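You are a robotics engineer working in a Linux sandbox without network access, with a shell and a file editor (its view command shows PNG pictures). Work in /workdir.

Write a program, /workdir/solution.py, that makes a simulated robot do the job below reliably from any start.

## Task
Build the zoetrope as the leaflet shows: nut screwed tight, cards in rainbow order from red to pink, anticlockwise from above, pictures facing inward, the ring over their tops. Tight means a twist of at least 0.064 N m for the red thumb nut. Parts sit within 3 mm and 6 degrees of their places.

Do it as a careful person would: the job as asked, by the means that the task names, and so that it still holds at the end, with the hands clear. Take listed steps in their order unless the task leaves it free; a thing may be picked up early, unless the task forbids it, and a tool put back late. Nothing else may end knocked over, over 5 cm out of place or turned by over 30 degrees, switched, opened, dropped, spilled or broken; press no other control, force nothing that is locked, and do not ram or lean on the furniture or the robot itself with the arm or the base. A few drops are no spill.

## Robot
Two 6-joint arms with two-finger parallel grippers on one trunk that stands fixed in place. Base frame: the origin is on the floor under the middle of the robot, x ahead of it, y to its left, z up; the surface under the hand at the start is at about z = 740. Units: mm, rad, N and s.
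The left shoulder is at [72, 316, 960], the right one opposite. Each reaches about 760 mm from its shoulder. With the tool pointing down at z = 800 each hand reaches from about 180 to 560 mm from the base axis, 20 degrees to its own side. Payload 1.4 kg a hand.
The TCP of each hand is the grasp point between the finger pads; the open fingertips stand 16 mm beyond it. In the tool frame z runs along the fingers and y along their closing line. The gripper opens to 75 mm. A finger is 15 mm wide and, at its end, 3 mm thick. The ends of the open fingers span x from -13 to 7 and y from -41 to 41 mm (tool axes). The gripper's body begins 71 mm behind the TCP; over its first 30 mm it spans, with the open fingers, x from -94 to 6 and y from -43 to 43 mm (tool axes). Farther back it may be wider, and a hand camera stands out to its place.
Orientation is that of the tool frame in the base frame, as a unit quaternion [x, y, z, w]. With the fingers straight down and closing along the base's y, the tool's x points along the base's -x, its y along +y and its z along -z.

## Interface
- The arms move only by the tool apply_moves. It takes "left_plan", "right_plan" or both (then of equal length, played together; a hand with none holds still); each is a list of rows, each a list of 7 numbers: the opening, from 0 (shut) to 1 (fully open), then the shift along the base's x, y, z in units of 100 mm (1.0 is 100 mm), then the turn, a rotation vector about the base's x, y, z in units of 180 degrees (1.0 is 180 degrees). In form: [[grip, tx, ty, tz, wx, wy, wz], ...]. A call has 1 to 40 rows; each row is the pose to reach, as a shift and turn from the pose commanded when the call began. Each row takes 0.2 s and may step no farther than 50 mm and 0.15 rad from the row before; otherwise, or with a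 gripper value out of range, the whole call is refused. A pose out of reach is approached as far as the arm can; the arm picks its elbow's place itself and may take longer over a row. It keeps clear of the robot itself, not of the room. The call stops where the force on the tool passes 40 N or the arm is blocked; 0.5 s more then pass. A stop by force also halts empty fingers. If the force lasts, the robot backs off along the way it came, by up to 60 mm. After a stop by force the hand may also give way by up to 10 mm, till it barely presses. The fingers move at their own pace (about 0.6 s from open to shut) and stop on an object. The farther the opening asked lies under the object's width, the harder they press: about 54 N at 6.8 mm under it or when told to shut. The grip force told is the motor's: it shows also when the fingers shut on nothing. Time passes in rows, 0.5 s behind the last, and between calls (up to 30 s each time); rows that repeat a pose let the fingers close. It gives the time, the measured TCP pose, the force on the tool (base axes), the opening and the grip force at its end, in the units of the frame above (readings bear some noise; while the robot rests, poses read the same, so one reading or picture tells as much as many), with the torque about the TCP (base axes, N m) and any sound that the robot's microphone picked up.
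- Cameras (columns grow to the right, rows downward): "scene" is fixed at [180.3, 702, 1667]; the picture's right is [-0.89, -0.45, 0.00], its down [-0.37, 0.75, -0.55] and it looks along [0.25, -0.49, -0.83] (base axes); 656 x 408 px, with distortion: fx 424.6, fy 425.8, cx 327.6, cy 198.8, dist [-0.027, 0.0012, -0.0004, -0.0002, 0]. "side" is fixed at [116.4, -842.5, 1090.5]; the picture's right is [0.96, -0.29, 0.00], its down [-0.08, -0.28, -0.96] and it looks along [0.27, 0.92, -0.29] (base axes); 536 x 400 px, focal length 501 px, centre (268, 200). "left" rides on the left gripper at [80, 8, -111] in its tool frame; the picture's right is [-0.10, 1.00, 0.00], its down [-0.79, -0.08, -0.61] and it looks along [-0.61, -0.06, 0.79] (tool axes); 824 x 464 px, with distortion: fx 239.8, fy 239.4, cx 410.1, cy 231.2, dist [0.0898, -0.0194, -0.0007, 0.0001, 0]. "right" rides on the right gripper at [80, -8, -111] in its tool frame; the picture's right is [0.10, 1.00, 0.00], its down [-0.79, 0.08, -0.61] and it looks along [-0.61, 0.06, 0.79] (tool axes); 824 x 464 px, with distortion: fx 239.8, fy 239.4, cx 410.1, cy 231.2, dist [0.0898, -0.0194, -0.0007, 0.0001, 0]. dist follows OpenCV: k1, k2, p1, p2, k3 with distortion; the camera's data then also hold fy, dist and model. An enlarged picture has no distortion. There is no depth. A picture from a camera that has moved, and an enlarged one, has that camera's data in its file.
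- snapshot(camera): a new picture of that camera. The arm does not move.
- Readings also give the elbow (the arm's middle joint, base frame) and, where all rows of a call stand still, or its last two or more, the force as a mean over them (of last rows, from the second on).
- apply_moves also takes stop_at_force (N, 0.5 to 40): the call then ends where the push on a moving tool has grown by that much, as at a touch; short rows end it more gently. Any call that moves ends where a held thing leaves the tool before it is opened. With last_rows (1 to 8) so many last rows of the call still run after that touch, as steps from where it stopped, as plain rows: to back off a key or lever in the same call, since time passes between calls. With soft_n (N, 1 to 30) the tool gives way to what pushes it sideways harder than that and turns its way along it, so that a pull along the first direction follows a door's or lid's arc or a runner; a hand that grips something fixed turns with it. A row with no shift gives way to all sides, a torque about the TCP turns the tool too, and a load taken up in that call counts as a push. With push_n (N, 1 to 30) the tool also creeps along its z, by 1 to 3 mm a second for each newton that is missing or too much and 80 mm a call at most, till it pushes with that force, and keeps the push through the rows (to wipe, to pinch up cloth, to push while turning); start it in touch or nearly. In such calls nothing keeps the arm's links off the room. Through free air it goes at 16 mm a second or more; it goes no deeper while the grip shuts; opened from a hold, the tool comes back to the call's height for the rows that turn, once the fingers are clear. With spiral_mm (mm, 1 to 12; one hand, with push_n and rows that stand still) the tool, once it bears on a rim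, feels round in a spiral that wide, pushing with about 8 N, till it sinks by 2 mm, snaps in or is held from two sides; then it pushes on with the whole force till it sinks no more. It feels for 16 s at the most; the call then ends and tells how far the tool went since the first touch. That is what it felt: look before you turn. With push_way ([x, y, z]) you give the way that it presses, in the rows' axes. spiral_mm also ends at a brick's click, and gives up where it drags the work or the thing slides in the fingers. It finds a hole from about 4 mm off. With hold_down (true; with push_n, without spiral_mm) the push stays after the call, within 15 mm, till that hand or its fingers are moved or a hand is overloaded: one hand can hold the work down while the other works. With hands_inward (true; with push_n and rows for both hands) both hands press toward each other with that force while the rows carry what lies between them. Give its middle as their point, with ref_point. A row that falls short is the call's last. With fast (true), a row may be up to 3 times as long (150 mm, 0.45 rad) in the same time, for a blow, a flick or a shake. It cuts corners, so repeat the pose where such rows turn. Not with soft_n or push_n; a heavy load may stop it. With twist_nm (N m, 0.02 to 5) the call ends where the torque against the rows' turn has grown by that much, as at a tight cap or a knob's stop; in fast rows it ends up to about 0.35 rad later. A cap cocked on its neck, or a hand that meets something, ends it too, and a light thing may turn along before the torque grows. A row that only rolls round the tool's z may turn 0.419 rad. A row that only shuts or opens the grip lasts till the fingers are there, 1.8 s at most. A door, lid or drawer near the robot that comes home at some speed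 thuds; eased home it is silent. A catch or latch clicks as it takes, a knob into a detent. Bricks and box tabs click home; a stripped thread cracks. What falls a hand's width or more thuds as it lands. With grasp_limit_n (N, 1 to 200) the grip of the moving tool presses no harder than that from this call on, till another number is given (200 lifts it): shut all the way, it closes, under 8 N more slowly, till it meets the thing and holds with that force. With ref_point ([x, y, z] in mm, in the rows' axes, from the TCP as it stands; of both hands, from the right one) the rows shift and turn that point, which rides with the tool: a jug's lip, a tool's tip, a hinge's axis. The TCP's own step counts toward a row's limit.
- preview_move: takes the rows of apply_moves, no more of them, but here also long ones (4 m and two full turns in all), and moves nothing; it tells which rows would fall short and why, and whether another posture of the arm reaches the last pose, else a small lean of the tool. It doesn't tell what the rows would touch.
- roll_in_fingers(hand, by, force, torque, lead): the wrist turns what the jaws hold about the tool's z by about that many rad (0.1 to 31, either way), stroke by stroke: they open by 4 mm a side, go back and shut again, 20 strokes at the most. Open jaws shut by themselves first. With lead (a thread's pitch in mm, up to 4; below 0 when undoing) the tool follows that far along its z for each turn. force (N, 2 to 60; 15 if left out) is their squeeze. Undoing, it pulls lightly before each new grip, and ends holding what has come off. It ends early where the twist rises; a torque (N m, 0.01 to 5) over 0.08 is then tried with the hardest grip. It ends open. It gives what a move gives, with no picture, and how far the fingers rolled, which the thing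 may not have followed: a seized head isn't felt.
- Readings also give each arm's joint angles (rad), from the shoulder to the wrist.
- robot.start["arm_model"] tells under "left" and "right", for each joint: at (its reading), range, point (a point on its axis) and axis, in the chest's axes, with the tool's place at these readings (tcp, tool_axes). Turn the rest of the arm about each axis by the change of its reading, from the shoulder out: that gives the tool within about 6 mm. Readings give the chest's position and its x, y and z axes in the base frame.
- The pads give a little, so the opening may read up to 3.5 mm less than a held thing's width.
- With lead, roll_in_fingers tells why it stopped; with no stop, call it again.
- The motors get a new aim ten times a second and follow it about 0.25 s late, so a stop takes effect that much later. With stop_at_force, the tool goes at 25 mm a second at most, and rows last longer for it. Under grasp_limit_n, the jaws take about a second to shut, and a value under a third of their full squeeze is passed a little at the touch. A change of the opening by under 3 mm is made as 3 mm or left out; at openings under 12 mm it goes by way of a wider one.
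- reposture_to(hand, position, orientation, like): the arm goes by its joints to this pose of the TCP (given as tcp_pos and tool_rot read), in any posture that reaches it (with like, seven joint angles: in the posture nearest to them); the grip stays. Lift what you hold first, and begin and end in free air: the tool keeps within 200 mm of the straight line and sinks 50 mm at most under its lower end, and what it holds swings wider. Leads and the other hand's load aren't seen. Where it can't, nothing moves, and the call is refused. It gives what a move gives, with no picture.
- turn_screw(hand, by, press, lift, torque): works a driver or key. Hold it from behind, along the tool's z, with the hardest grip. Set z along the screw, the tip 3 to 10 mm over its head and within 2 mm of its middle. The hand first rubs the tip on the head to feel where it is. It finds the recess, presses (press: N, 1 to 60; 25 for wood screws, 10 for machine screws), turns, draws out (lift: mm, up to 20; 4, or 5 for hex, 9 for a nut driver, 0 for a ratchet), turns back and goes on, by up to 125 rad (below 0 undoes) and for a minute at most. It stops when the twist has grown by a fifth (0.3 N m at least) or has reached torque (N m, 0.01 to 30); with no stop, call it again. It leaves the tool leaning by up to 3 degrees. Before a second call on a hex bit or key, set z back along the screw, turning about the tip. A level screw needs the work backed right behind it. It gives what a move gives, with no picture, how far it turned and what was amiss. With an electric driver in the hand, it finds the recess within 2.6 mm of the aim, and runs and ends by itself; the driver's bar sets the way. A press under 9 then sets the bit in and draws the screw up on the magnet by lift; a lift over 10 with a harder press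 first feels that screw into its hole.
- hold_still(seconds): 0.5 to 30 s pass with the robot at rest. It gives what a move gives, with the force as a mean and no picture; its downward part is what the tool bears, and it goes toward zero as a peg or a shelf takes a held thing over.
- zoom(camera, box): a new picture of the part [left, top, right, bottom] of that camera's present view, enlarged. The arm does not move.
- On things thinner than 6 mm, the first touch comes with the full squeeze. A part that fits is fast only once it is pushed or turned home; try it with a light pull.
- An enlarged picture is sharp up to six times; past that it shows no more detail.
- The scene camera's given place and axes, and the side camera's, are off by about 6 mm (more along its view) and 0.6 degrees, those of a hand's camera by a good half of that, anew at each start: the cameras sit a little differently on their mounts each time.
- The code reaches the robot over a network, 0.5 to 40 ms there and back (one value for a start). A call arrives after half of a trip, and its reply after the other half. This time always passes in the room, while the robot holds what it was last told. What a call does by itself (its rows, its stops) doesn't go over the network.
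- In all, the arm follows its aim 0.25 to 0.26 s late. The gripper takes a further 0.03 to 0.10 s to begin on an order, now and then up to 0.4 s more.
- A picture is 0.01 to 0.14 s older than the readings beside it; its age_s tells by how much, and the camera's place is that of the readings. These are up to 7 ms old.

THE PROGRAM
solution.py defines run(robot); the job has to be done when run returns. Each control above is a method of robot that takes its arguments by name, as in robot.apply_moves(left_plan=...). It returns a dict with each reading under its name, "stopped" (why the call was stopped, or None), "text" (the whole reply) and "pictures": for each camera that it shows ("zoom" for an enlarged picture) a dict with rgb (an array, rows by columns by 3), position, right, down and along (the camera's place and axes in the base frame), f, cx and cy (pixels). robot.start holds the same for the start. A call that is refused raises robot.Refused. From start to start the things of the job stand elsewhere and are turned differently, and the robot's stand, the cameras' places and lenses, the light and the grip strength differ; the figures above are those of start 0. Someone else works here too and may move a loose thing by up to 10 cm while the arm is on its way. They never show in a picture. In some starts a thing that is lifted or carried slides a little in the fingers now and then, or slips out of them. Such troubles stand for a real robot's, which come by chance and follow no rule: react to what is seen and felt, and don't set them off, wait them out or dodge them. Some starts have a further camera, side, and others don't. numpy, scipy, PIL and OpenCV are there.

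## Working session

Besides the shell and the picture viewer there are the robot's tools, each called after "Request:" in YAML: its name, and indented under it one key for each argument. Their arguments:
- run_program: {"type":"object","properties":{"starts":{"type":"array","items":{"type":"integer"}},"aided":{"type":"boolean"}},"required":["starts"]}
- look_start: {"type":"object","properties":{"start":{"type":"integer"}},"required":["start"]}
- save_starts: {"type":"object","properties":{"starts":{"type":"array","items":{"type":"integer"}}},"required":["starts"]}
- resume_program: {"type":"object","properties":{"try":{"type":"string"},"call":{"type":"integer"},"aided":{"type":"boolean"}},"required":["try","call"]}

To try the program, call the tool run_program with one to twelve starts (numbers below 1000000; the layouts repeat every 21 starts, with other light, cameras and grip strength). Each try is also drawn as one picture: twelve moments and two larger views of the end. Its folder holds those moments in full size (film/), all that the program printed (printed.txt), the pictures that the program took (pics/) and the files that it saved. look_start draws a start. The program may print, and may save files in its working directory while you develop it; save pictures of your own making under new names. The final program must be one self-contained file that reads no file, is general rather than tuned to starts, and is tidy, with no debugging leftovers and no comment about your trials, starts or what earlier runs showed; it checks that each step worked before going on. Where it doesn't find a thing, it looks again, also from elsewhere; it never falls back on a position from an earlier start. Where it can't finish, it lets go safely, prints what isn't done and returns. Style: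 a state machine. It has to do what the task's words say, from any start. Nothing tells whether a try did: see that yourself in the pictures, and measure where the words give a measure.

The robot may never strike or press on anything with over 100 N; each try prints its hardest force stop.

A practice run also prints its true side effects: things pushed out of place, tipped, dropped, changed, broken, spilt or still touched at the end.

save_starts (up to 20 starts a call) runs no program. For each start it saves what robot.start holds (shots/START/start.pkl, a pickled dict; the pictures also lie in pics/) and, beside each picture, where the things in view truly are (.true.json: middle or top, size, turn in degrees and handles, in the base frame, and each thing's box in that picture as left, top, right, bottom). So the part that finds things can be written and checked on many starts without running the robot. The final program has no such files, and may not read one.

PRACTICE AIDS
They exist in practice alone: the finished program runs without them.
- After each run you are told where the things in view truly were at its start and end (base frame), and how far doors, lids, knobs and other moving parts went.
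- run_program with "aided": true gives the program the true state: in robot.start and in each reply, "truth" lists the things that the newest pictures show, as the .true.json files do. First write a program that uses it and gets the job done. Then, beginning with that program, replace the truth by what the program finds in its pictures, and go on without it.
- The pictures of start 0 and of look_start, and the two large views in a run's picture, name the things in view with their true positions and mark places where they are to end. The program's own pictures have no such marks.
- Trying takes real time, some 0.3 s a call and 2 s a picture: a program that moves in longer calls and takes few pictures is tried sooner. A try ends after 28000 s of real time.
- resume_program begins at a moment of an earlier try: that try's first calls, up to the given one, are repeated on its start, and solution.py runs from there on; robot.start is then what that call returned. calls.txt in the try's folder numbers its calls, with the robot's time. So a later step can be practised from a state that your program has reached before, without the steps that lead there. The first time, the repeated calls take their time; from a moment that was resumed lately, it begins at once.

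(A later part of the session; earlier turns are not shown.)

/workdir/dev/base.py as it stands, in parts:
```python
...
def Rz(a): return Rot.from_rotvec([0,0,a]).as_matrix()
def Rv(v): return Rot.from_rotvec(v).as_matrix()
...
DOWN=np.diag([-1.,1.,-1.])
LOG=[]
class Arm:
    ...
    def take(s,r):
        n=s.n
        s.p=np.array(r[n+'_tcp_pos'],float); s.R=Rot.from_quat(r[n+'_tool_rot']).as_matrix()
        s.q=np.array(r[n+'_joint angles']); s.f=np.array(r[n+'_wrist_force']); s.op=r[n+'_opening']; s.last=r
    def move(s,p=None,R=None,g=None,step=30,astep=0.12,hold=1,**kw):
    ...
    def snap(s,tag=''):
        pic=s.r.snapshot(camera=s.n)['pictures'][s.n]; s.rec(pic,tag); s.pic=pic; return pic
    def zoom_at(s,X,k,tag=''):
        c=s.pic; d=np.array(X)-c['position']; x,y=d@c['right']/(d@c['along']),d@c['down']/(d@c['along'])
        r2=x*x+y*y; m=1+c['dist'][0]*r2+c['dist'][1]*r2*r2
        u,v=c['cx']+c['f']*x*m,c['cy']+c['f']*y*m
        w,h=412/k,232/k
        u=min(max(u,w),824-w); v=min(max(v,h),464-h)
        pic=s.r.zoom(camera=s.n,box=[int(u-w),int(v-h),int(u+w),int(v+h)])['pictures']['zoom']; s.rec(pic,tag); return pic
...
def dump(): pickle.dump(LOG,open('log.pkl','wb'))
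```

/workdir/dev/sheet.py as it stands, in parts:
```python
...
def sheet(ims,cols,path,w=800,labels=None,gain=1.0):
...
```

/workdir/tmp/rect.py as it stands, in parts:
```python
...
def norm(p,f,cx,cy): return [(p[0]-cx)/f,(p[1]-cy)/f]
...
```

View /workdir/tmp/m1.png

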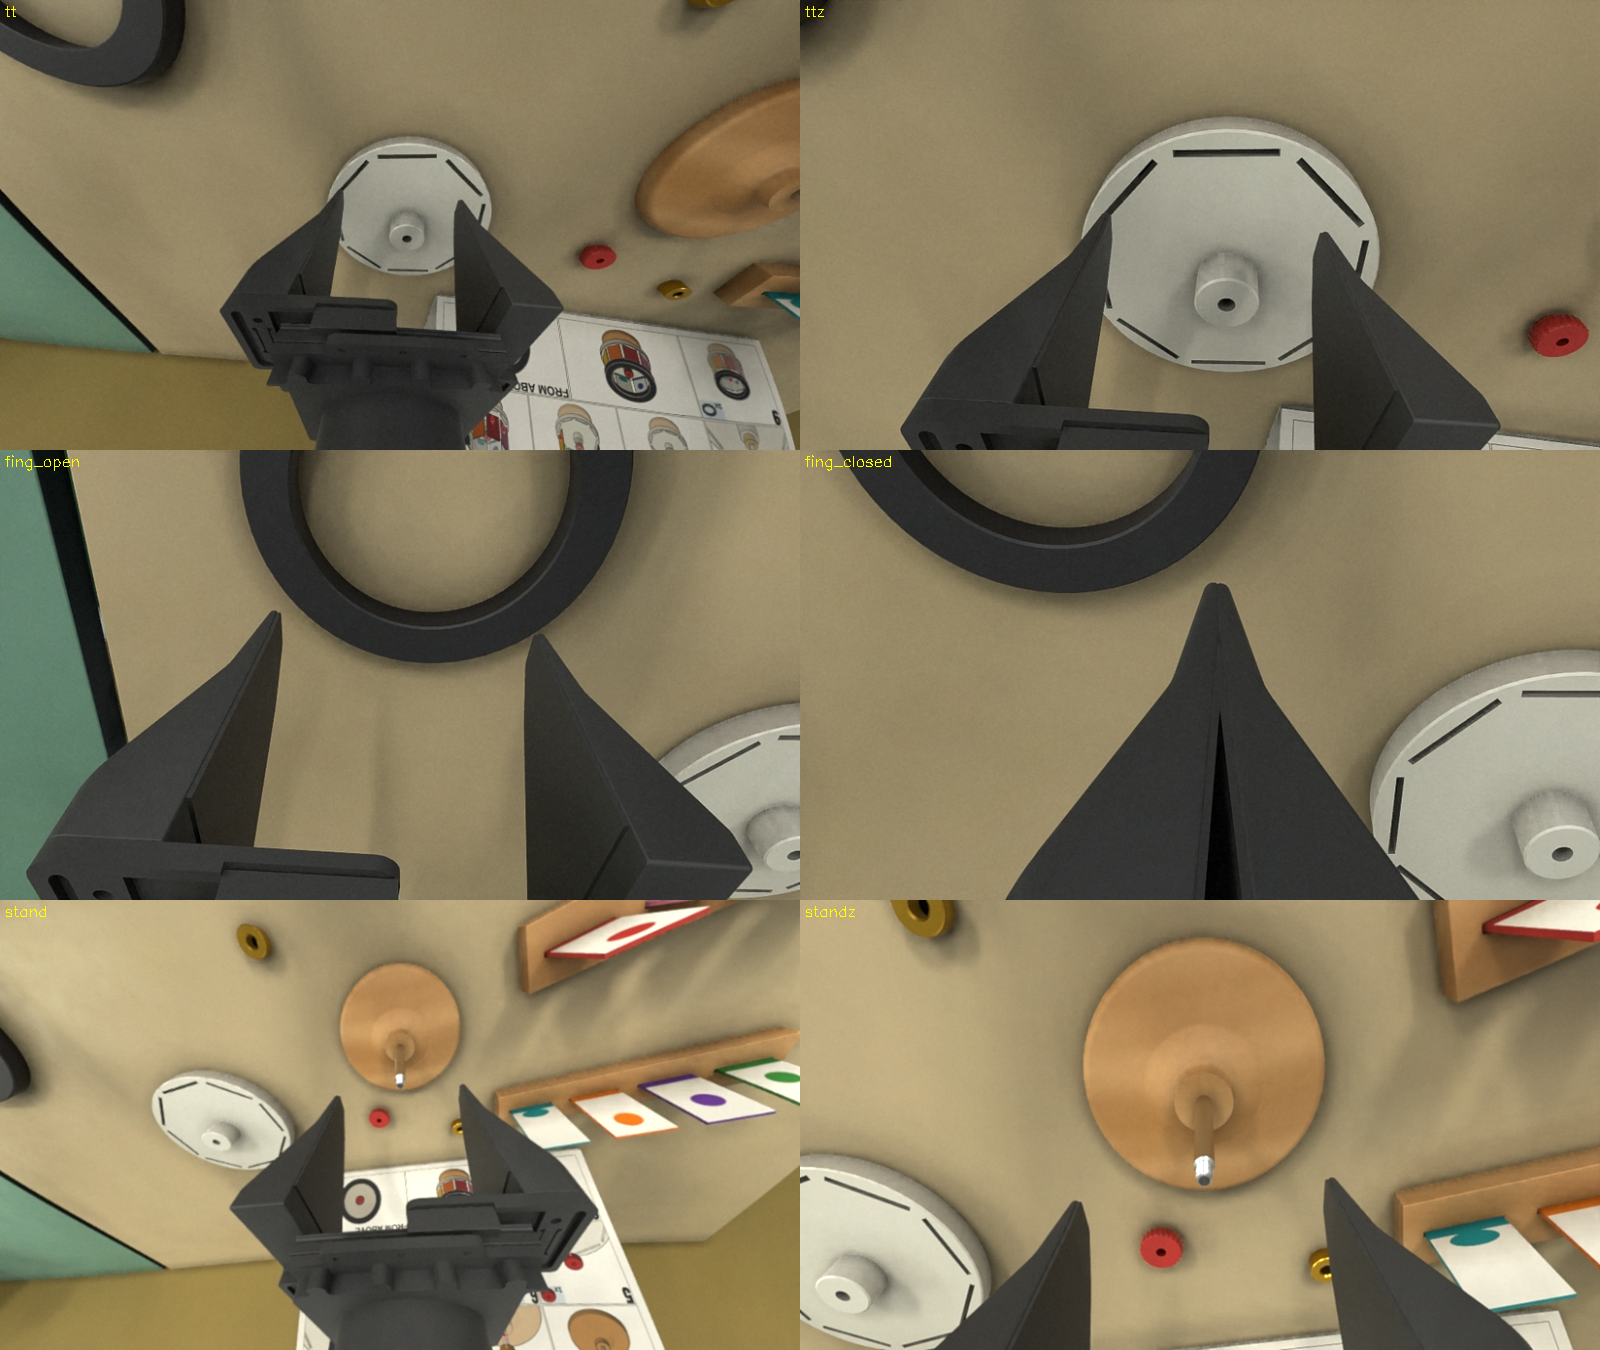

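View /workdir/tmp/m.png

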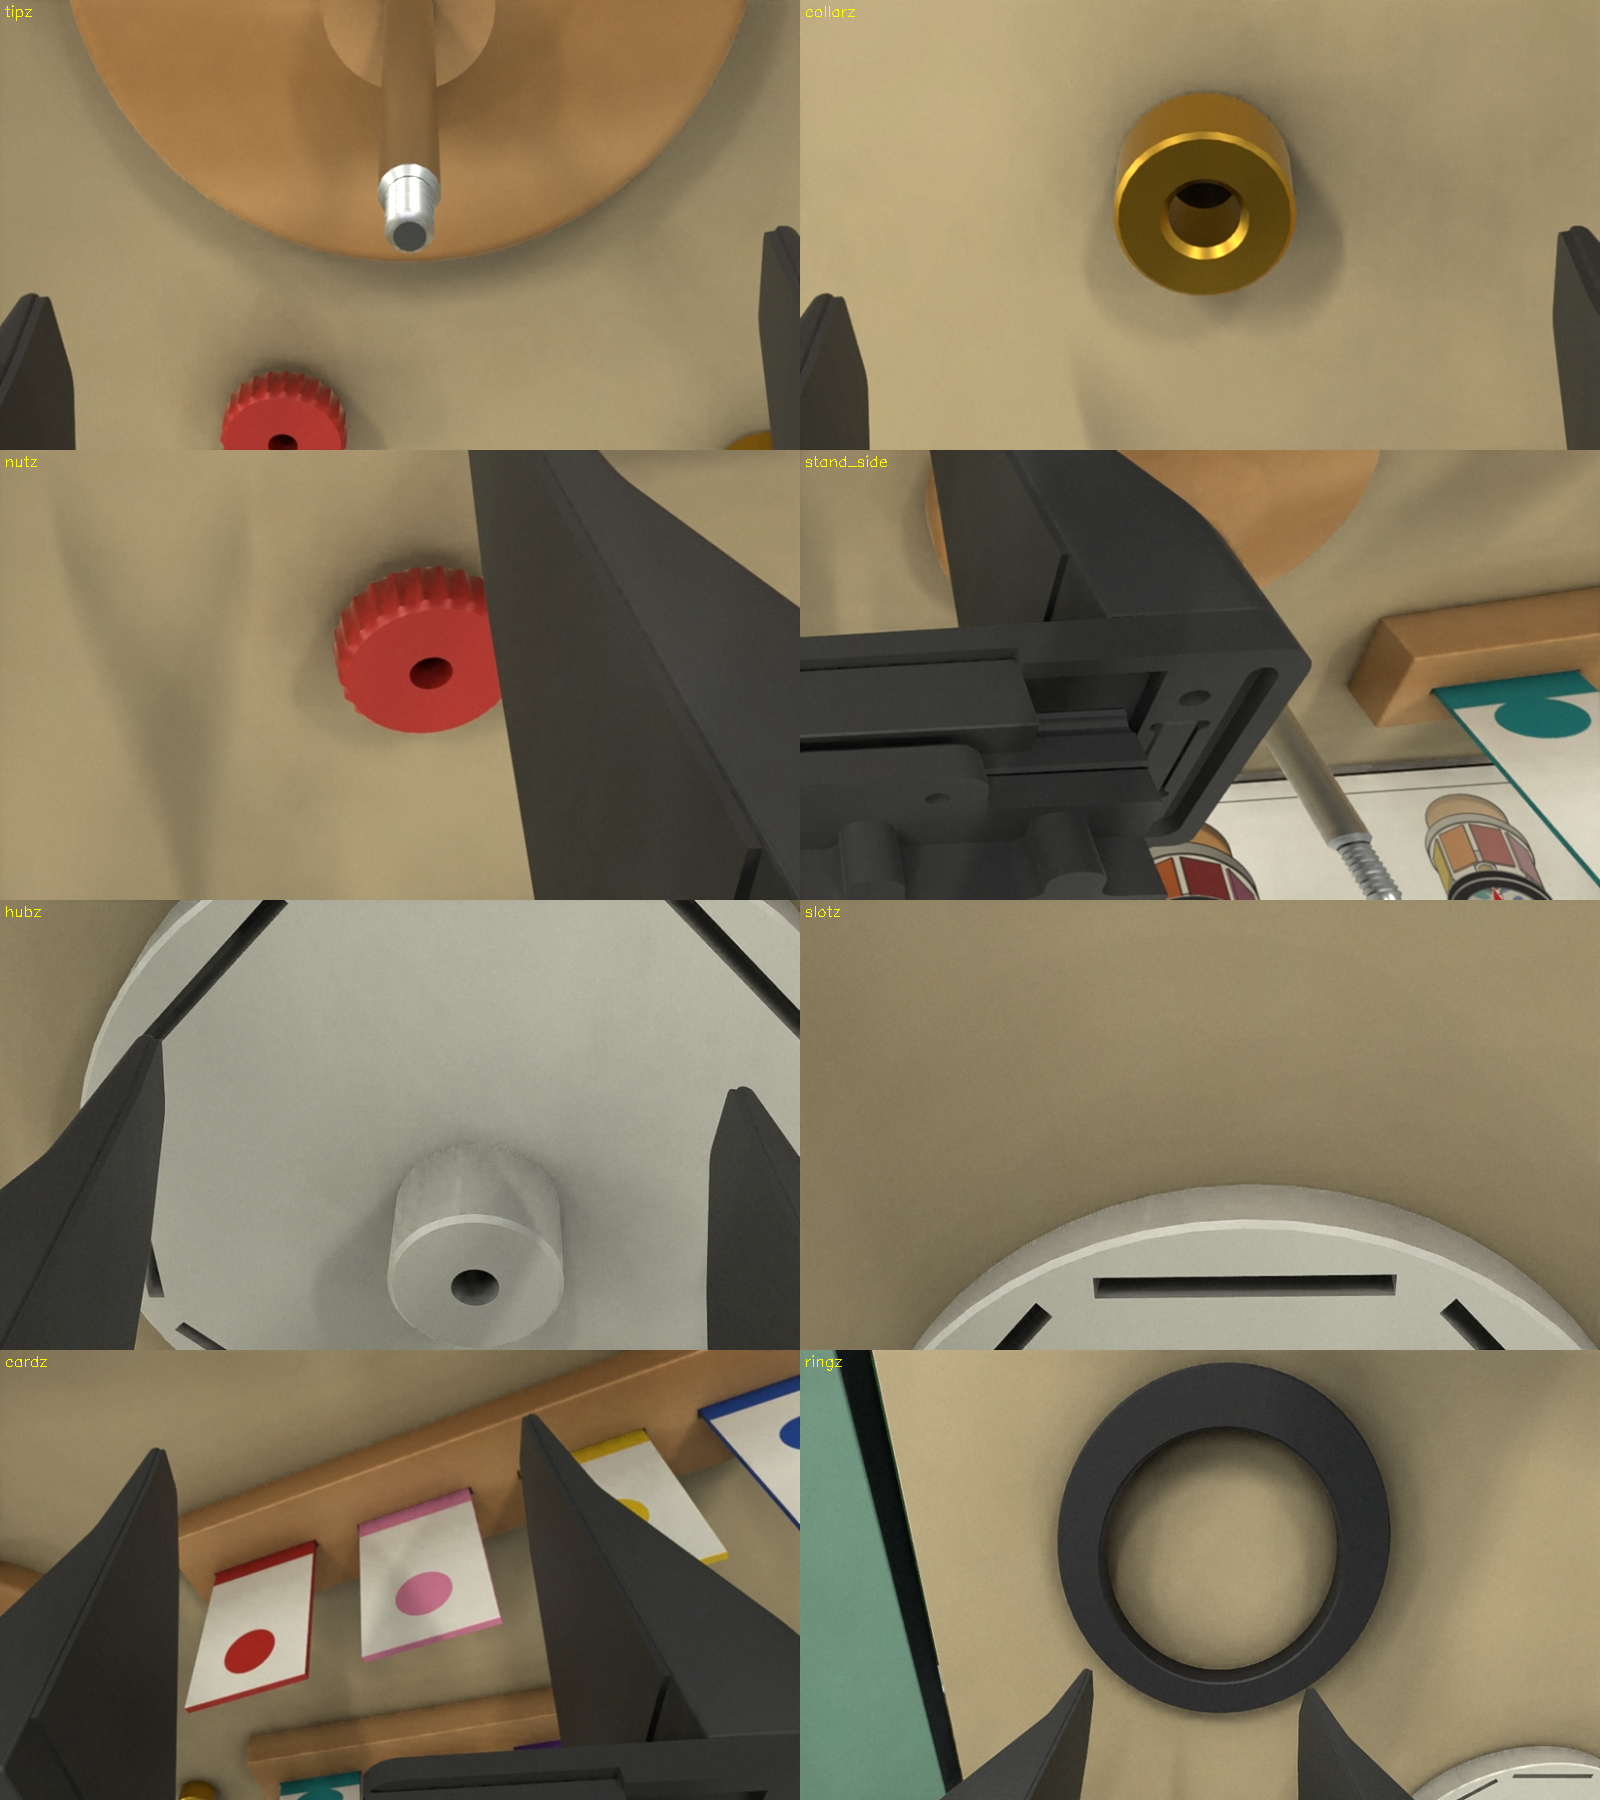

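```bash
cd /workdir; cat > dev/kin.py <<'EOF'
import pickle,json,glob,numpy as np,math
from scipy.spatial.transform import Rotation as Rot
def rodr(a,t):
    K=np.array([[0,-a[2],a[1]],[a[2],0,-a[0]],[-a[1],a[0],0]])
    return np.eye(3)+math.sin(t)*K+(1-math.cos(t))*K@K
class Kin:
    def __init__(s,start,hand):
        m=start['arm_model'][hand]; idx=[0,1,3,4,5,6]
        c=np.array(start['chest position'])
        s.q0=np.array(m['at'])[idx]; s.lim=np.array(m['range'])[idx]
        s.P=np.array(m['point'])[idx]+c; s.A=np.array(m['axis'])[idx]; s.A/=np.linalg.norm(s.A,axis=1)[:,None]
        s.tcp=np.array(m['tcp'])+c; s.R0=Rot.from_matrix(np.array(m['tool_axes']).T).as_matrix()
    def fk(s,q,jac=False):
        R=np.eye(3); t=np.zeros(3); ax=[];pt=[]
        for i in range(6):
            ax.append(R@s.A[i]); pt.append(R@s.P[i]+t)
            Ri=rodr(s.A[i],q[i]-s.q0[i]); t=t+R@(s.P[i]-Ri@s.P[i]); R=R@Ri
        p=R@s.tcp+t; Rt=R@s.R0
        if not jac: return p,Rt
        ax=np.array(ax);pt=np.array(pt)
        return p,Rt,np.vstack([np.cross(ax,p-pt).T,ax.T]),pt
    def ik(s,p,R,q=None,margin=0.03,it=40):
        if q is None:
            az=math.atan2(p[1]-s.P[0][1],p[0]-s.P[0][0])*s.A[0][2]
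            q=np.array([az,0.8,1.2,1.1,1.57,0.])
            x=s.fk(q)[1].T@R
            q[5]=np.clip(math.atan2(x[1,0]-x[0,1],x[0,0]+x[1,1])*np.sign(s.A[5]@s.R0[:,2]),-2,2)
        W=np.array([1,1,1,200,200,200.])
        for _ in range(it):
            p1,R1,J,_=s.fk(q,True)
            e=np.r_[p-p1,Rot.from_matrix(R@R1.T).as_rotvec()]*W
            if np.linalg.norm(e)<0.05: return q,0
            J=J*W[:,None]
            dq=np.linalg.solve(J.T@J+25*np.eye(6),J.T@e)
            dq*=min(1,0.4/np.abs(dq).max())
            q=np.clip(q+dq,s.lim[:,0]+margin,s.lim[:,1]-margin)
        return q,np.linalg.norm(e)
def layout(s):
    T={}
    for f in glob.glob(f'/workdir/shots/{s}/pics/*.true.json'):
        for t in json.load(open(f))['things']: T[(t['name'],tuple(t['centre']))]=t
    return list(T.values())
def start(s): return pickle.load(open(f'/workdir/shots/{s}/start.pkl','rb'))
EOF
cat > tmp/a.py <<'EOF'
import sys; sys.path.insert(0,'dev')
from kin import *
st=start(0); K={h:Kin(st,h) for h in('left','right')}
L=pickle.load(open('runs/005_start0/log.pkl','rb'))
seen=set()
for l in L:
    k=tuple(l['p'])
    if k in seen: continue
    seen.add(k)
    p,R=K[l['hand']].fk(l['q'][[0,1,3,4,5,6]])
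    print(l['tag'],np.round(l['p']-p,1),np.round(np.degrees(Rot.from_matrix(l['R']@R.T).as_rotvec()),2),'cmd err',np.round(l['p']-l['cp'],1),np.round(np.degrees(Rot.from_matrix(l['R']@l['cR'].T).as_rotvec()),2))
k=K['left']
print(np.linalg.norm(k.P[2]-k.P[1]),np.linalg.norm(k.P[3]-k.P[2]))
for q in ([0,0,0.035,0,1.57,0],[0,1.57,0.035,0,1.57,0]):
    print(np.round(k.fk(np.array(q),True)[3]),np.round(k.fk(np.array(q))[0]))
for s in range(20):
    row=[]
    for t in layout(s):
        if 'picture' not in t['name']: continue
        c=np.array(t['centre']); y=np.radians(t['yaw']); u=np.array([np.cos(y),np.sin(y),0]); n=np.array([u[1],-u[0],0])
        best=None
        for phi in [0,10,-10,20,-20,30,-30,40,-40,50,-50,60,-60,75,-75]:
            for sg in (1,-1):
                z=np.array([0,0,-1.])*np.cos(np.radians(phi))+u*np.sin(np.radians(phi)); yv=n*sg; R=np.c_[np.cross(yv,z),yv,z]
                tip=c+[0,0,42-12+18]
                q,e=k.ik(tip-16*z,R)
                if e<0.5 and q[2]>0.15: best=(phi,sg);break
            if best:break
        if best is None or best[0]!=0: row.append(f"{t['name'].split()[0]}:{best} d={int((c-[60,300,0])@n)}")
    print(s,row)
EOF
python3 tmp/a.py
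```

```text
ring [-0.1 -0.2 -0. ] [ 0.06  0.05 -0.11] cmd err [-0.5 -1.   0.8] [-0.34 -0.11 -0.11]
tt [-0.1  0.1  0.5] [-0.06 -0.02  0.05] cmd err [ 9.5 -1.3 -2.1] [ 2.18 -3.67  0.23]
closed [-0.3  0.3  0.1] [-0.    0.06  0.  ] cmd err [-0.6 -8.8  1.2] [-0.11  0.   -0.11]
stand [-0.1  0.5  0.2] [-0.05 -0.04 -0.05] cmd err [-2.4 -0.1  0.8] [-0.34 -0.11 -0.34]
collar [-0.5  0.4 -0.3] [0.   0.15 0.  ] cmd err [-1.9 -1.1  0.7] [-0.34  0.    0.  ]
nut [-0.1  0.3 -0.2] [-0.02  0.02  0.06] cmd err [-74.9 -20.    0.7] [-0.23 -0.23  0.23]
cards [-0.5 -0.2  0. ] [0.04 0.14 0.  ] cmd err [-75.8 -16.7   0.3] [ 0.23 -0.    0.23]
264.0286726853733 252.2407183624404
[[  60.  300.  919.]
 [  80.  300.  960.]
 [  80.  300. 1224.]
 [  29.  300. 1471.]
 [  -8.  300. 1546.]
 [  33.  300. 1580.]] [  81.  300. 1709.]
[[  60.  300.  919.]
 [  80.  300.  960.]
 [ 344.  300.  960.]
 [ 591.  300. 1012.]
 [ 666.  300. 1049.]
 [ 700.  300. 1008.]] [830. 300. 960.]
0 []
1 ['teal:(-20, 1) d=447']
2 ['orange:None d=527', 'green:(30, 1) d=528', 'teal:None d=528', 'purple:None d=528']
3 []
4 ['orange:None d=534', 'green:None d=535', 'teal:None d=535', 'purple:None d=535']
5 ['green:(10, 1) d=447']
6 []
7 ['orange:None d=536', 'green:None d=537', 'teal:(-50, -1) d=534', 'purple:None d=535']
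8 ['teal:(-10, -1) d=489']
9 ['teal:(-10, -1) d=474']
10 ['green:(10, 1) d=503']
11 ['orange:None d=576', 'green:None d=575', 'teal:None d=575', 'purple:None d=575']
12 ['green:(10, 1) d=490']
13 ['green:(10, 1) d=474']
14 []
15 ['green:(30, -1) d=438', 'blue:(10, -1) d=370', 'purple:(10, 1) d=437']
16 []
17 ['orange:None d=602', 'green:None d=603', 'teal:None d=600', 'purple:None d=601']
18 ['green:(10, 1) d=493']
19 []
```

```bash
cd /workdir
cat > dev/e2.py <<'EOF'
def run(robot):
    rng=np.random.default_rng(1)
    A={h:Arm(robot,h) for h in('left','right')}
    K={h:Kin(robot.start,h) for h in A}
    T={t['name']:np.array(t['centre']) for t in robot.start['truth']}
    tt=T['slotted turntable']; st=T['spindle stand']
    for h,sg in(('right',-1),('left',1)):
        o='left' if h=='right' else 'right'
        a=A[h]; b=A[o]
        b.move([330,-sg*480,1000],DOWN)
        base=np.array([60,sg*300.])
        n=0
        while n<36:
            p=np.array([rng.uniform(300,620),rng.uniform(-330,120) if sg<0 else rng.uniform(-20,480),rng.uniform(895,980)])
            az=math.atan2(p[1]-base[1],p[0]-base[0])
            yaw=rng.uniform(-1.9,1.9) if n%3 else rng.uniform(-.6,.6); tilt=0 if n%3 else rng.uniform(0,.6)
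            R=Rz(az)@Rv([0,-tilt,0])@Rz(yaw)@DOWN
            q,e=K[h].ik(p,R)
            if e>0.5 or q[2]<0.45: continue
            cam=p+R@[80,0,-111]; al=R@[-.61,0,.79]
            if min((tt-cam)@al/np.linalg.norm(tt-cam),(st-cam)@al/np.linalg.norm(st-cam))<0.55: continue
            try:
                r=robot.reposture_to(hand=h,position=list(map(float,p)),orientation=list(map(float,Rot.from_matrix(R).as_quat())),like=list(map(float,np.insert(q,2,0))))
            except robot.Refused as ex:
                print('refused',ex); continue
            a.take(r); a.cp=p; a.cR=R
            if r['stopped']: print(r['stopped'])
            a.snap('c%d'%n); n+=1
        a.move([330,sg*480,1000],DOWN)
    dump()
EOF
sed -n '/^def rodr/,/^def layout/p' dev/kin.py | head -n -1 > dev/kin_core.py
cat dev/base.py dev/kin_core.py dev/e2.py > solution.py
```

```text
(no output)
```

Request:
run_program:
  starts: [0,5]
  aided: true

```text
start 0: the program ran to its end; ended at 101 s after 148 calls; force stops 0; side effects: none; picture: runs/006_start0/film.png
truly, at the start (base frame, mm): spindle stand middle [438.0, 203.0, 797.0], turned 95.0 degrees; brass collar middle [349.0, 91.0, 746.0], turned 175.0 degrees; brass collar middle [573.0, 270.0, 746.0], turned 45.0 degrees; slotted turntable middle [531.0, -40.0, 760.0], turned -79.0 degrees; red picture card middle [380.0, 351.0, 788.0], turned 106.0 degrees; orange picture card middle [533.0, 417.0, 788.0], turned 98.0 degrees; yellow picture card middle [344.0, 478.0, 788.0], turned 106.0 degrees; green picture card middle [516.0, 547.0, 788.0], turned 98.0 degrees; teal picture card middle [542.0, 351.0, 788.0], turned 98.0 degrees; blue picture card middle [326.0, 541.0, 788.0], turned 106.0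 degrees; purple picture card middle [524.0, 482.0, 788.0], turned 98.0 degrees; pink picture card middle [362.0, 414.0, 788.0], turned 106.0 degrees; black rim ring middle [381.0, -277.0, 748.0], turned 42.0 degrees; red thumb nut middle [542.0, 161.0, 747.0], turned 49.0 degrees; card rack middle [355.0, 446.0, 749.0], turned -74.0 degrees; card rack middle [530.0, 450.0, 749.0], turned -82.0 degrees
truly, at the end (base frame, mm): spindle stand middle [438.0, 203.0, 797.0], turned 95.0 degrees; brass collar middle [349.0, 91.0, 746.0], turned 175.0 degrees; brass collar middle [573.0, 270.0, 746.0], turned 45.0 degrees; slotted turntable middle [531.0, -40.0, 760.0], turned -79.0 degrees; red picture card middle [380.0, 351.0, 788.0], turned 106.0 degrees; orange picture card middle [533.0, 417.0, 788.0], turned 98.0 degrees; yellow picture card middle [344.0, 478.0, 788.0], turned 106.0 degrees; green picture card middle [516.0, 547.0, 788.0], turned 98.0 degrees; teal picture card middle [542.0, 351.0, 788.0], turned 98.0 degrees; blue picture card middle [326.0, 541.0, 788.0], turned 106.0 degrees; purple picture card middle [524.0, 482.0, 788.0], turned 98.0 degrees; pink picture card middle [362.0, 414.0, 788.0], turned 106.0 degrees; black rim ring middle [381.0, -277.0, 748.0], turned 42.0 degrees; red thumb nut middle [542.0, 161.0, 747.0], turned 49.0 degrees; card rack middle [355.0, 446.0, 749.0], turned -74.0 degrees; card rack middle [530.0, 450.0, 749.0], turned -82.0 degrees

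start 5: the program ran to its end; ended at 96 s after 148 calls; force stops 0; side effects: none; picture: runs/006_start5/film.png
truly, at the start (base frame, mm): spindle stand middle [450.0, 196.0, 797.0], turned 158.0 degrees; brass collar middle [350.0, -11.0, 746.0], turned 118.0 degrees; brass collar middle [667.0, 42.0, 746.0], turned 88.0 degrees; slotted turntable middle [565.0, -75.0, 760.0], turned -90.0 degrees; red picture card middle [396.0, 329.0, 788.0], turned 92.0 degrees; orange picture card middle [517.0, 407.0, 788.0], turned 85.0 degrees; yellow picture card middle [391.0, 461.0, 788.0], turned 92.0 degrees; green picture card middle [530.0, 538.0, 788.0], turned 85.0 degrees; teal picture card middle [511.0, 341.0, 788.0], turned 85.0 degrees; blue picture card middle [388.0, 527.0, 788.0], turned 92.0 degrees; purple picture card middle [524.0, 472.0, 788.0], turned 85.0 degrees; pink picture card middle [393.0, 395.0, 788.0], turned 92.0 degrees; black rim ring middle [433.0, -308.0, 748.0], turned -108.0 degrees; red thumb nut middle [366.0, -69.0, 747.0], turned -59.0 degrees; card rack middle [393.0, 428.0, 749.0], turned -88.0 degrees; card rack middle [522.0, 439.0, 749.0], turned -95.0 degrees
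truly, at the end (base frame, mm): spindle stand middle [450.0, 196.0, 797.0], turned 158.0 degrees; brass collar middle [350.0, -11.0, 746.0], turned 118.0 degrees; brass collar middle [667.0, 42.0, 746.0], turned 88.0 degrees; slotted turntable middle [565.0, -75.0, 760.0], turned -90.0 degrees; red picture card middle [396.0, 329.0, 788.0], turned 92.0 degrees; orange picture card middle [517.0, 407.0, 788.0], turned 85.0 degrees; yellow picture card middle [391.0, 461.0, 788.0], turned 92.0 degrees; green picture card middle [530.0, 538.0, 788.0], turned 85.0 degrees; teal picture card middle [511.0, 341.0, 788.0], turned 85.0 degrees; blue picture card middle [388.0, 527.0, 788.0], turned 92.0 degrees; purple picture card middle [524.0, 472.0, 788.0], turned 85.0 degrees; pink picture card middle [393.0, 395.0, 788.0], turned 92.0 degrees; black rim ring middle [433.0, -308.0, 748.0], turned -108.0 degrees; red thumb nut middle [366.0, -69.0, 747.0], turned -59.0 degrees; card rack middle [393.0, 428.0, 749.0], turned -88.0 degrees; card rack middle [522.0, 439.0, 749.0], turned -95.0 degrees
```

```bash
cd /workdir; cat > dev/vis.py <<'EOF'
import pickle, math, numpy as np, cv2
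from scipy.spatial.transform import Rotation as Rot
from scipy.optimize import least_squares
def Rv(v): return cv2.Rodrigues(np.array(v,float))[0]
def rv(R): return Rot.from_matrix(R).as_rotvec()
def Rz(a): return Rv([0,0,a])
def TT(R=np.eye(3),p=(0,0,0)):
    T=np.eye(4); T[:3,:3]=R; T[:3,3]=p; return T
def inv(T): return TT(T[:3,:3].T,-T[:3,:3].T@T[:3,3])
def ap(T,X): return np.asarray(X,float)@T[:3,:3].T+T[:3,3]
def D(x): return TT(Rv(x[3:6]),x[:3])
class Pic:
    def __init__(s,pic,off=0.5):
        s.rgb=pic['rgb']; s.h,s.w=s.rgb.shape[:2]
        s.img=cv2.GaussianBlur(s.rgb.astype(np.float32),(0,0),0.7)
        s.T=TT(Rot.from_matrix(np.c_[pic['right'],pic['down'],pic['along']]).as_matrix(),pic['position'])
        s.f=np.array([pic['f'],pic.get('fy',pic['f'])]); s.c=np.array([pic['cx'],pic['cy']])-off
        s.d=np.array(pic.get('dist',[0]*5),float)
    def pix(s,Xc):
        z=np.maximum(Xc[...,2],1.); x=Xc[...,0]/z; y=Xc[...,1]/z; r2=x*x+y*y
        k1,k2,p1,p2,k3=s.d; rc=np.minimum(r2,3.6); m=1+rc*(k1+rc*(k2+rc*k3))
        return np.stack([x*m+2*p1*x*y+p2*(r2+2*x*x),y*m+p1*(r2+2*y*y)+2*p2*x*y],-1)*s.f+s.c
    def ray(s,uv):
        K=np.array([[s.f[0],0,s.c[0]],[0,s.f[1],s.c[1]],[0,0,1]])
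        xy=cv2.undistortPointsIter(np.array(uv,float).reshape(-1,1,2),K,s.d,None,None,(3,30,1e-6)).reshape(-1,2)
        return np.c_[xy,np.ones(len(xy))]
    def search(s,uv,n,w,reach):
        t=np.c_[-n[:,1],n[:,0]]; k=np.arange(-reach-1.5,reach+1.51,.5)
        P=0
        for o in(-1,0,1):
            g=(uv+o*t)[:,None]+k[None,:,None]*n[:,None]
            P=P+cv2.remap(s.img,g[...,0].astype(np.float32),g[...,1].astype(np.float32),cv2.INTER_LINEAR,borderMode=cv2.BORDER_REPLICATE)/3
        w=np.array(w,float)
        if abs(w.sum())<1e-6: S=np.log(P+10)@w
        else: S=P@w; S=S/(np.abs(S).max(1,keepdims=True)+10)
        G=(S[:,3:]-S[:,:-3])/1.5; kk=(k[3:]+k[:-3])/2
        W=G*np.exp(-.5*(kk/(1.2*reach))**2)
        i=np.argmax(W[:,1:-1],1)+1; r=np.arange(len(uv))
        a,b,c=G[r,i-1],G[r,i],G[r,i+1]
        den=a-2*b+c; ok=(b>=a)&(b>=c)&(den<0)
        d=kk[i]+.5*np.where(ok,.5*(a-c)/np.where(den<0,den,-1),0)
        ok&=(uv[:,0]>reach+2)&(uv[:,0]<s.w-reach-3)&(uv[:,1]>reach+2)&(uv[:,1]<s.h-reach-3)
        return d,np.where(ok,b,0)
LUM=np.array([1,1,1])/3
def circle(r,z,n=48,c=(0,0)):
    a=(np.arange(n)+.5)*2*np.pi/n
    return np.c_[c[0]+r*np.cos(a),c[1]+r*np.sin(a),np.full(n,z)],np.c_[-np.sin(a),np.cos(a),np.zeros(n)],np.tile([c[0],c[1],z],(n,1))
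def poly(P,step,margin=1.):
    P=np.array(P,float); X=[];T=[]
    for a,b,n in zip(P,np.roll(P,-1,0),step):
        L=np.linalg.norm(b-a)
        for t in (np.linspace(margin/L,1-margin/L,n) if n>1 else [.5]*n): X.append(a+t*(b-a));T.append((b-a)/L)
    return np.array(X),np.array(T),np.tile(P.mean(0),(len(X),1))
def cyl_sil(r,z0,z1,eye,n=48,ns=4):
    """outline of an upright cylinder seen from above"""
    a0=math.atan2(eye[1],eye[0]); d=math.hypot(eye[0],eye[1]); h=math.acos(min(r/max(d,1e-6),1))
    a=(np.arange(n)+.5)*2*np.pi/n-np.pi
    z=np.where(np.abs(a)<h,z0,z1); a=a+a0
    X=np.c_[r*np.cos(a),r*np.sin(a),z]; T=np.c_[-np.sin(a),np.cos(a),0*a]
    if ns:
        for sg in(-1,1):
            zz=z0+(z1-z0)*(np.arange(ns)+.5)/ns
            X=np.r_[X,np.c_[np.full(ns,r*math.cos(a0+sg*h)),np.full(ns,r*math.sin(a0+sg*h)),zz]]; T=np.r_[T,np.tile([0,0,1.],(ns,1))]
    return X,T,np.tile([0,0,(z0+z1)/2],(len(X),1))
def match(pic,Tco,edges,reach,thr=0.02):
    """edges: list of (X,T,Cn,w). returns target uv, normal, ok"""
    U=[];N=[];OK=[]
    for X,T,Cn,w in edges:
        Xc=ap(Tco,X); uv=pic.pix(Xc); t=pic.pix(ap(Tco,X+.2*T))-uv; n=np.c_[t[:,1],-t[:,0]]; n/=np.linalg.norm(n,axis=1)[:,None]+1e-9
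        n*=np.sign(((uv-pic.pix(ap(Tco,Cn)))*n).sum(1))[:,None]
        d,st=pic.search(uv,n,w,reach)
        U.append(uv+d[:,None]*n);N.append(n);OK.append((st>thr)&(Xc[:,2]>20)&(np.hypot(Xc[:,0],Xc[:,1])<1.85*Xc[:,2]))
    return np.vstack(U),np.vstack(N),np.concatenate(OK)
def fit(x0,obs,reaches,prior=None,thr=0.02,xs=None):
    """obs(x)-> list of (pic,Tco,edges)"""
    x=np.array(x0,float)
    for reach in reaches:
        M=[match(p,T,e,reach,thr) for p,T,e in obs(x)]
        def res(x):
            r=[((p.pix(ap(T,np.vstack([k[0] for k in e])))-U)*N).sum(1)[ok] for (p,T,e),(U,N,ok) in zip(obs(x),M)]
            return np.concatenate(r+([prior(x)] if prior else []))
        o=least_squares(res,x,loss='cauchy',f_scale=max(.35,reach/5),x_scale='jac',max_nfev=12); x=o.x
    return x,o.fun,M
def draw(pic,sets,scale=1,gain=1.2):
    im=cv2.resize(np.clip(pic.rgb*gain,0,255).astype(np.uint8),None,fx=scale,fy=scale,interpolation=cv2.INTER_CUBIC)
    for uv,col in sets:
        for u in uv:
            if np.all(np.abs(u)<5000): cv2.circle(im,(int(round(((u[0]+.5)*scale-.5)*16)),int(round(((u[1]+.5)*scale-.5)*16))),16,col,-1,cv2.LINE_AA,4)
    return im
def cat(*E): return tuple(np.vstack([e[i] for e in E]) for i in range(3))
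def slots(a,l,w,h,n=8):
    E=[]
    for k in range(8):
        R=Rz(k*np.pi/4); E.append(poly(np.array([[a-w/2,-l/2,h],[a-w/2,l/2,h],[a+w/2,l/2,h],[a+w/2,-l/2,h]])@R.T,[n,1,n,1],2))
    return cat(*E)
EOF
cat > tmp/g1.py <<'EOF'
import sys; sys.path.insert(0,'dev')
from vis import *; from sheet import sheet
L={l['tag']:l for l in pickle.load(open('runs/005_start0/log.pkl','rb'))}
P=[Pic(L[t]['pic']) for t in('ttz','hubz','slotz')]
def backp(p,uv,z):
    d=p.ray(uv)@p.T[:3,:3].T; return p.T[:3,3]+d*((z-p.T[2,3])/d[:,2])[:,None]
c=backp(P[1],[[474*1.03,387*1.03]],780)[0]; print(c)
e=backp(P[2],[[(1093-800)*1.03,(1288-900)*1.03],[(1396-800)*1.03,(1285-900)*1.03]],756); print(e,np.linalg.norm(e[0]-e[1]),np.linalg.norm(e.mean(0)[:2]-c[:2]))
yaw=math.atan2(*(e.mean(0)-c)[[1,0]])
T0=TT(Rz(yaw),[c[0],c[1],740])
def model(x,eye):
    a,l,w,h,rh,rc,ru=x[6:13]
    X,T,Cn=circle(77,h-1,96); far=(X[:,:2]@eye[:2]<0)
    return [(*slots(a,l,w,h),LUM),(*circle(rh,40,24),LUM),(*cyl_sil(77,1,h-1,eye,96,0),[1,0,-1])]
eye=ap(inv(T0),P[0].T[:3,3])
def obs(x): return [(p,inv(p.T)@T0@D(x),model(x,eye)) for p in P]
x0=[0,0,0,0,0,0,64,47,3.6,16,4.3,0,0]
x,r,M=fit(x0[:6],lambda y:obs(np.r_[y,x0[6:]])[:1],[14,10,7,5,3])
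print(x)
x,r,M=fit(np.r_[x,x0[6:]],obs,[8,6,4,3,2,2],thr=.012)
print(np.round(x[:3],2),np.degrees(x[3:6]),np.round(x[6:],2),len(r),np.median(np.abs(r)))
sheet([draw(p,[(p.pix(ap(T,np.vstack([k[0] for k in e]))),(255,0,0)),(m[0][m[2]],(0,255,0))]) for (p,T,e),m in zip(obs(x),M)][:2],2,'tmp/m.png')
EOF
python3 tmp/g1.py
```

```text
[572.49466164 -20.32342072 780.        ]
[[499.31928494 -53.21582255 756.        ]
 [494.50722928  -1.80186744 756.        ]] 51.63865470304847 75.92219064616374
[-2.72446532e+00 -1.11240241e+00  2.61629750e+00 -4.11674449e-02
  1.83676108e-01 -2.55584924e-03]
[-4.16 -1.92 -2.31] [-2.42066633  3.56874419  0.04962415] [64.19 51.88  2.97 25.3   4.8   0.    0.  ] 122 0.6774641210126627
```

View /workdir/tmp/m.png

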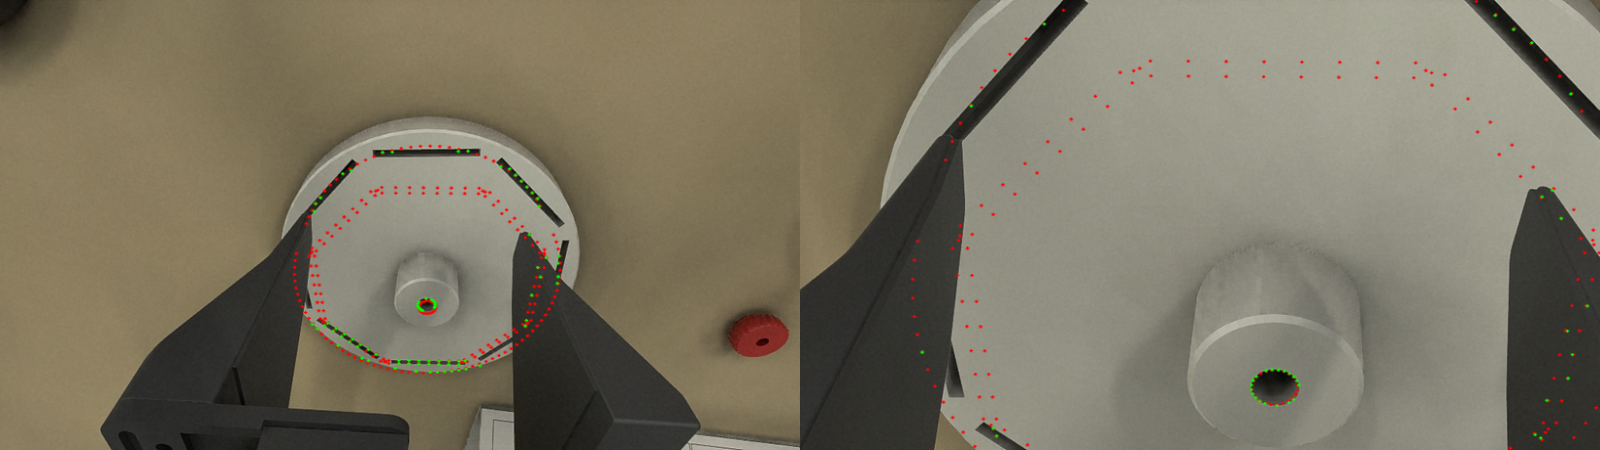

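```bash
cd /workdir; python3 - <<'EOF'
s=open('tmp/g1.py').read()
s=s.replace("def model(x,eye):","""uv=(np.array([(1173,153),(1280,152),(1299,160),(1362,225),(1155,162),(1191,362),(1265,363),(1118,319),(1178,358),(1226,304)],float)-[800,0])*1.03
def sl(k,sg): return Rz(k*np.pi/4)@[66,sg*23.5,16]
X=np.array([sl(0,1),sl(0,-1),sl(-1,1),sl(-1,-1),sl(1,-1),sl(4,-1),sl(4,1),sl(3,-1),sl(3,1),[0,0,40]])
ok,r_,t_=cv2.solvePnP(X,P[0].ray(uv)[:,:2].copy(),np.eye(3),None,flags=cv2.SOLVEPNP_SQPNP)
T0=P[0].T@TT(Rv(r_.ravel()),t_.ravel()); print(np.round(T0,3),np.round(P[0].pix(ap(inv(P[0].T)@T0,X))-uv))
def model(x,eye):""").replace("64,47,3.6","66,47,3.6").replace("[14,10,7,5,3]","[8,6,4,3]").replace("sheet([draw","print(np.round(T0@D(x),3))\nsheet([draw")
open('tmp/g1.py','w').write(s)
EOF
python3 tmp/g1.py
```

```text
[572.49466164 -20.32342072 780.        ]
[[499.31928494 -53.21582255 756.        ]
 [494.50722928  -1.80186744 756.        ]] 51.63865470304847 75.92219064616374
[[-9.87000e-01  1.36000e-01 -9.00000e-02  5.52551e+02]
 [-1.28000e-01 -9.88000e-01 -8.90000e-02 -2.13360e+01]
 [-1.01000e-01 -7.70000e-02  9.92000e-01  7.63471e+02]
 [ 0.00000e+00  0.00000e+00  0.00000e+00  1.00000e+00]] [[-1.  1.]
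 [ 1.  1.]
 [-3. -2.]
 [-1.  1.]
 [ 3. -2.]
 [-1. -0.]
 [ 1. -0.]
 [-1. -1.]
 [ 1.  1.]
 [ 1.  2.]]
[ 3.00617272e-01  2.35195184e-02 -2.21537433e+00 -6.53617345e-03
 -2.46675506e-03 -1.29566090e-03]
[ 0.41 -0.16 -2.35] [-0.05204973 -1.86253831 -0.32344491] [66.47 45.56  3.22 17.6   4.27  0.    0.  ] 222 0.24900357757501884
[[-9.90000e-01  1.30000e-01 -5.70000e-02  5.52336e+02]
 [-1.25000e-01 -9.88000e-01 -8.60000e-02 -2.10180e+01]
 [-6.80000e-02 -7.80000e-02  9.95000e-01  7.61111e+02]
 [ 0.00000e+00  0.00000e+00  0.00000e+00  1.00000e+00]]
```

View /workdir/tmp/m.png

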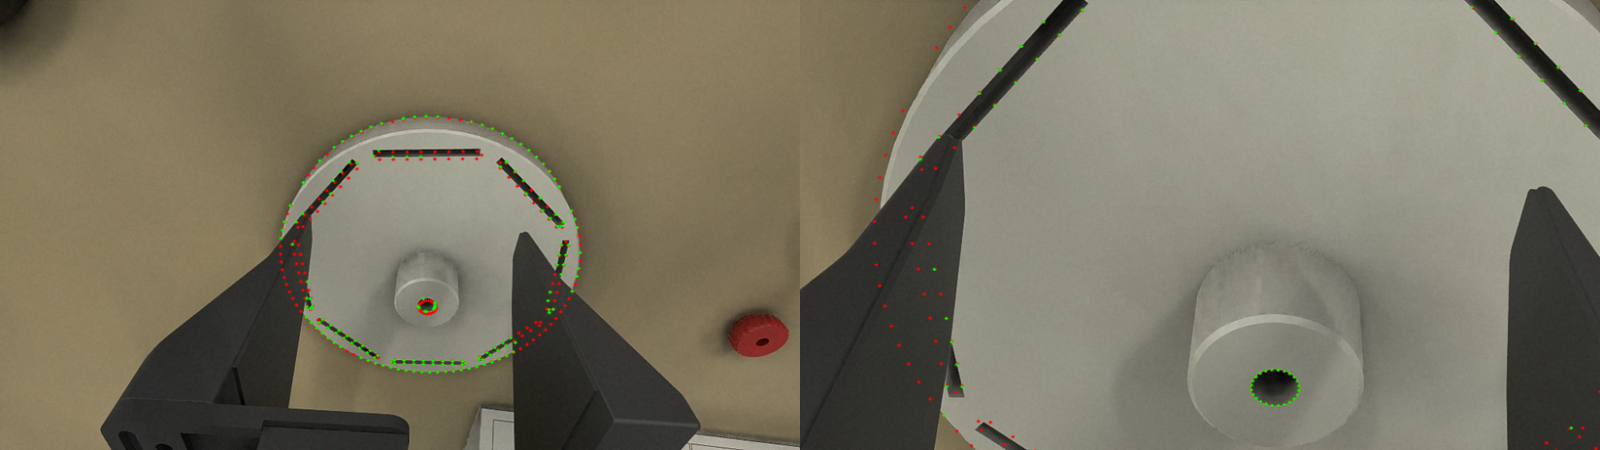

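```bash
cd /workdir; cat > dev/e3.py <<'EOF'
def fz(robot,cam,X,k,tag):
    c=robot.start['pictures'][cam]; d=np.array(X)-c['position']; H,W=c['rgb'].shape[:2]
    u,v=c['cx']+c['f']*(d@c['right'])/(d@c['along']),c['cy']+c['f']*(d@c['down'])/(d@c['along'])
    w,h=W/2/k,H/2/k; u=min(max(u,w),W-w); v=min(max(v,h),H-h)
    LOG.append(dict(tag=tag,pic=robot.zoom(camera=cam,box=[int(u-w),int(v-h),int(u+w),int(v+h)])['pictures']['zoom']))
def run(robot):
    L=Arm(robot,'left'); Rr=Arm(robot,'right')
    Rr.move([330,-480,1000],DOWN)
    fz(robot,'side',[438,203,797],6,'s_stand'); fz(robot,'side',[531,-40,760],5.5,'s_tt'); fz(robot,'side',[381,-277,748],4,'s_ring'); fz(robot,'side',[370,380,788],6,'s_cards')
    fz(robot,'side',[550,200,747],6,'s_nut')
    back=lambda t,az=0: Rz(az)@Rv([0,t,0])@DOWN
    Rr.move([400,-100,900],back(0.0,0.6)); Rr.snap('tt1'); Rr.zoom_at([552,-21,776],2.2,'tt1z')
    Rr.move([480,-90,880],Rz(0.46)@Rv([0,-.1,0])@Rz(1.57)@DOWN); Rr.snap('tt2'); Rr.zoom_at([545,-25,776],1.6,'tt2z')
    Rr.move([380,-120,930],back(0.0,0.5)); Rr.move([380,-170,930],back(0.0,0.4))
    L.move([380,300,960],DOWN)
    L.move([400,215,880],back(0,-0.25)); L.snap('st1'); L.zoom_at([438,203,790],1.8,'st1z'); L.zoom_at([438,203,845],6,'st1t')
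    L.move([400,215,960],back(0,-0.25))
    # right hand as the model, left camera looks at it
    Rr.move([400,-60,900],Rz(0.0)@DOWN,g=0.5)
    L.move([380,150,930],Rz(-1.57)@Rv([0,-0.8,0])@DOWN); L.snap('f1'); L.zoom_at([420,-60,930],2.6,'f1z'); L.zoom_at([400,-60,900],6,'f1t')
    Rr.move([400,-60,900],Rz(-1.2)@DOWN,g=0.5);  L.snap('f2'); L.zoom_at([400,-60,930],2.6,'f2z'); L.zoom_at([400,-60,900],6,'f2t')
    dump()
EOF
cat dev/base.py dev/kin_core.py dev/e3.py > solution.py
```

```text
(no output)
```

Request:
run_program:
  starts: [0]
  aided: true

```text
start 0: the program ran to its end; ended at 30 s after 29 calls; force stops 0; side effects: none; picture: runs/007_start0/film.png
truly, at the start (base frame, mm): spindle stand middle [438.0, 203.0, 797.0], turned 95.0 degrees; brass collar middle [349.0, 91.0, 746.0], turned 175.0 degrees; brass collar middle [573.0, 270.0, 746.0], turned 45.0 degrees; slotted turntable middle [531.0, -40.0, 760.0], turned -79.0 degrees; red picture card middle [380.0, 351.0, 788.0], turned 106.0 degrees; orange picture card middle [533.0, 417.0, 788.0], turned 98.0 degrees; yellow picture card middle [344.0, 478.0, 788.0], turned 106.0 degrees; green picture card middle [516.0, 547.0, 788.0], turned 98.0 degrees; teal picture card middle [542.0, 351.0, 788.0], turned 98.0 degrees; blue picture card middle [326.0, 541.0, 788.0], turned 106.0 degrees; purple picture card middle [524.0, 482.0, 788.0], turned 98.0 degrees; pink picture card middle [362.0, 414.0, 788.0], turned 106.0 degrees; black rim ring middle [381.0, -277.0, 748.0], turned 42.0 degrees; red thumb nut middle [542.0, 161.0, 747.0], turned 49.0 degrees; card rack middle [355.0, 446.0, 749.0], turned -74.0 degrees; card rack middle [530.0, 450.0, 749.0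], turned -82.0 degrees
truly, at the end (base frame, mm): spindle stand middle [438.0, 203.0, 797.0], turned 95.0 degrees; brass collar middle [349.0, 91.0, 746.0], turned 175.0 degrees; brass collar middle [573.0, 270.0, 746.0], turned 45.0 degrees; slotted turntable middle [531.0, -40.0, 760.0], turned -79.0 degrees; red picture card middle [380.0, 351.0, 788.0], turned 106.0 degrees; orange picture card middle [533.0, 417.0, 788.0], turned 98.0 degrees; yellow picture card middle [344.0, 478.0, 788.0], turned 106.0 degrees; green picture card middle [516.0, 547.0, 788.0], turned 98.0 degrees; teal picture card middle [542.0, 351.0, 788.0], turned 98.0 degrees; blue picture card middle [326.0, 541.0, 788.0], turned 106.0 degrees; purple picture card middle [524.0, 482.0, 788.0], turned 98.0 degrees; pink picture card middle [362.0, 414.0, 788.0], turned 106.0 degrees; black rim ring middle [381.0, -277.0, 748.0], turned 42.0 degrees; red thumb nut middle [542.0, 161.0, 747.0], turned 49.0 degrees; card rack middle [355.0, 446.0, 749.0], turned -74.0 degrees; leaflet middle [742.0, 237.0, 873.0], turned -88.0 degrees
```

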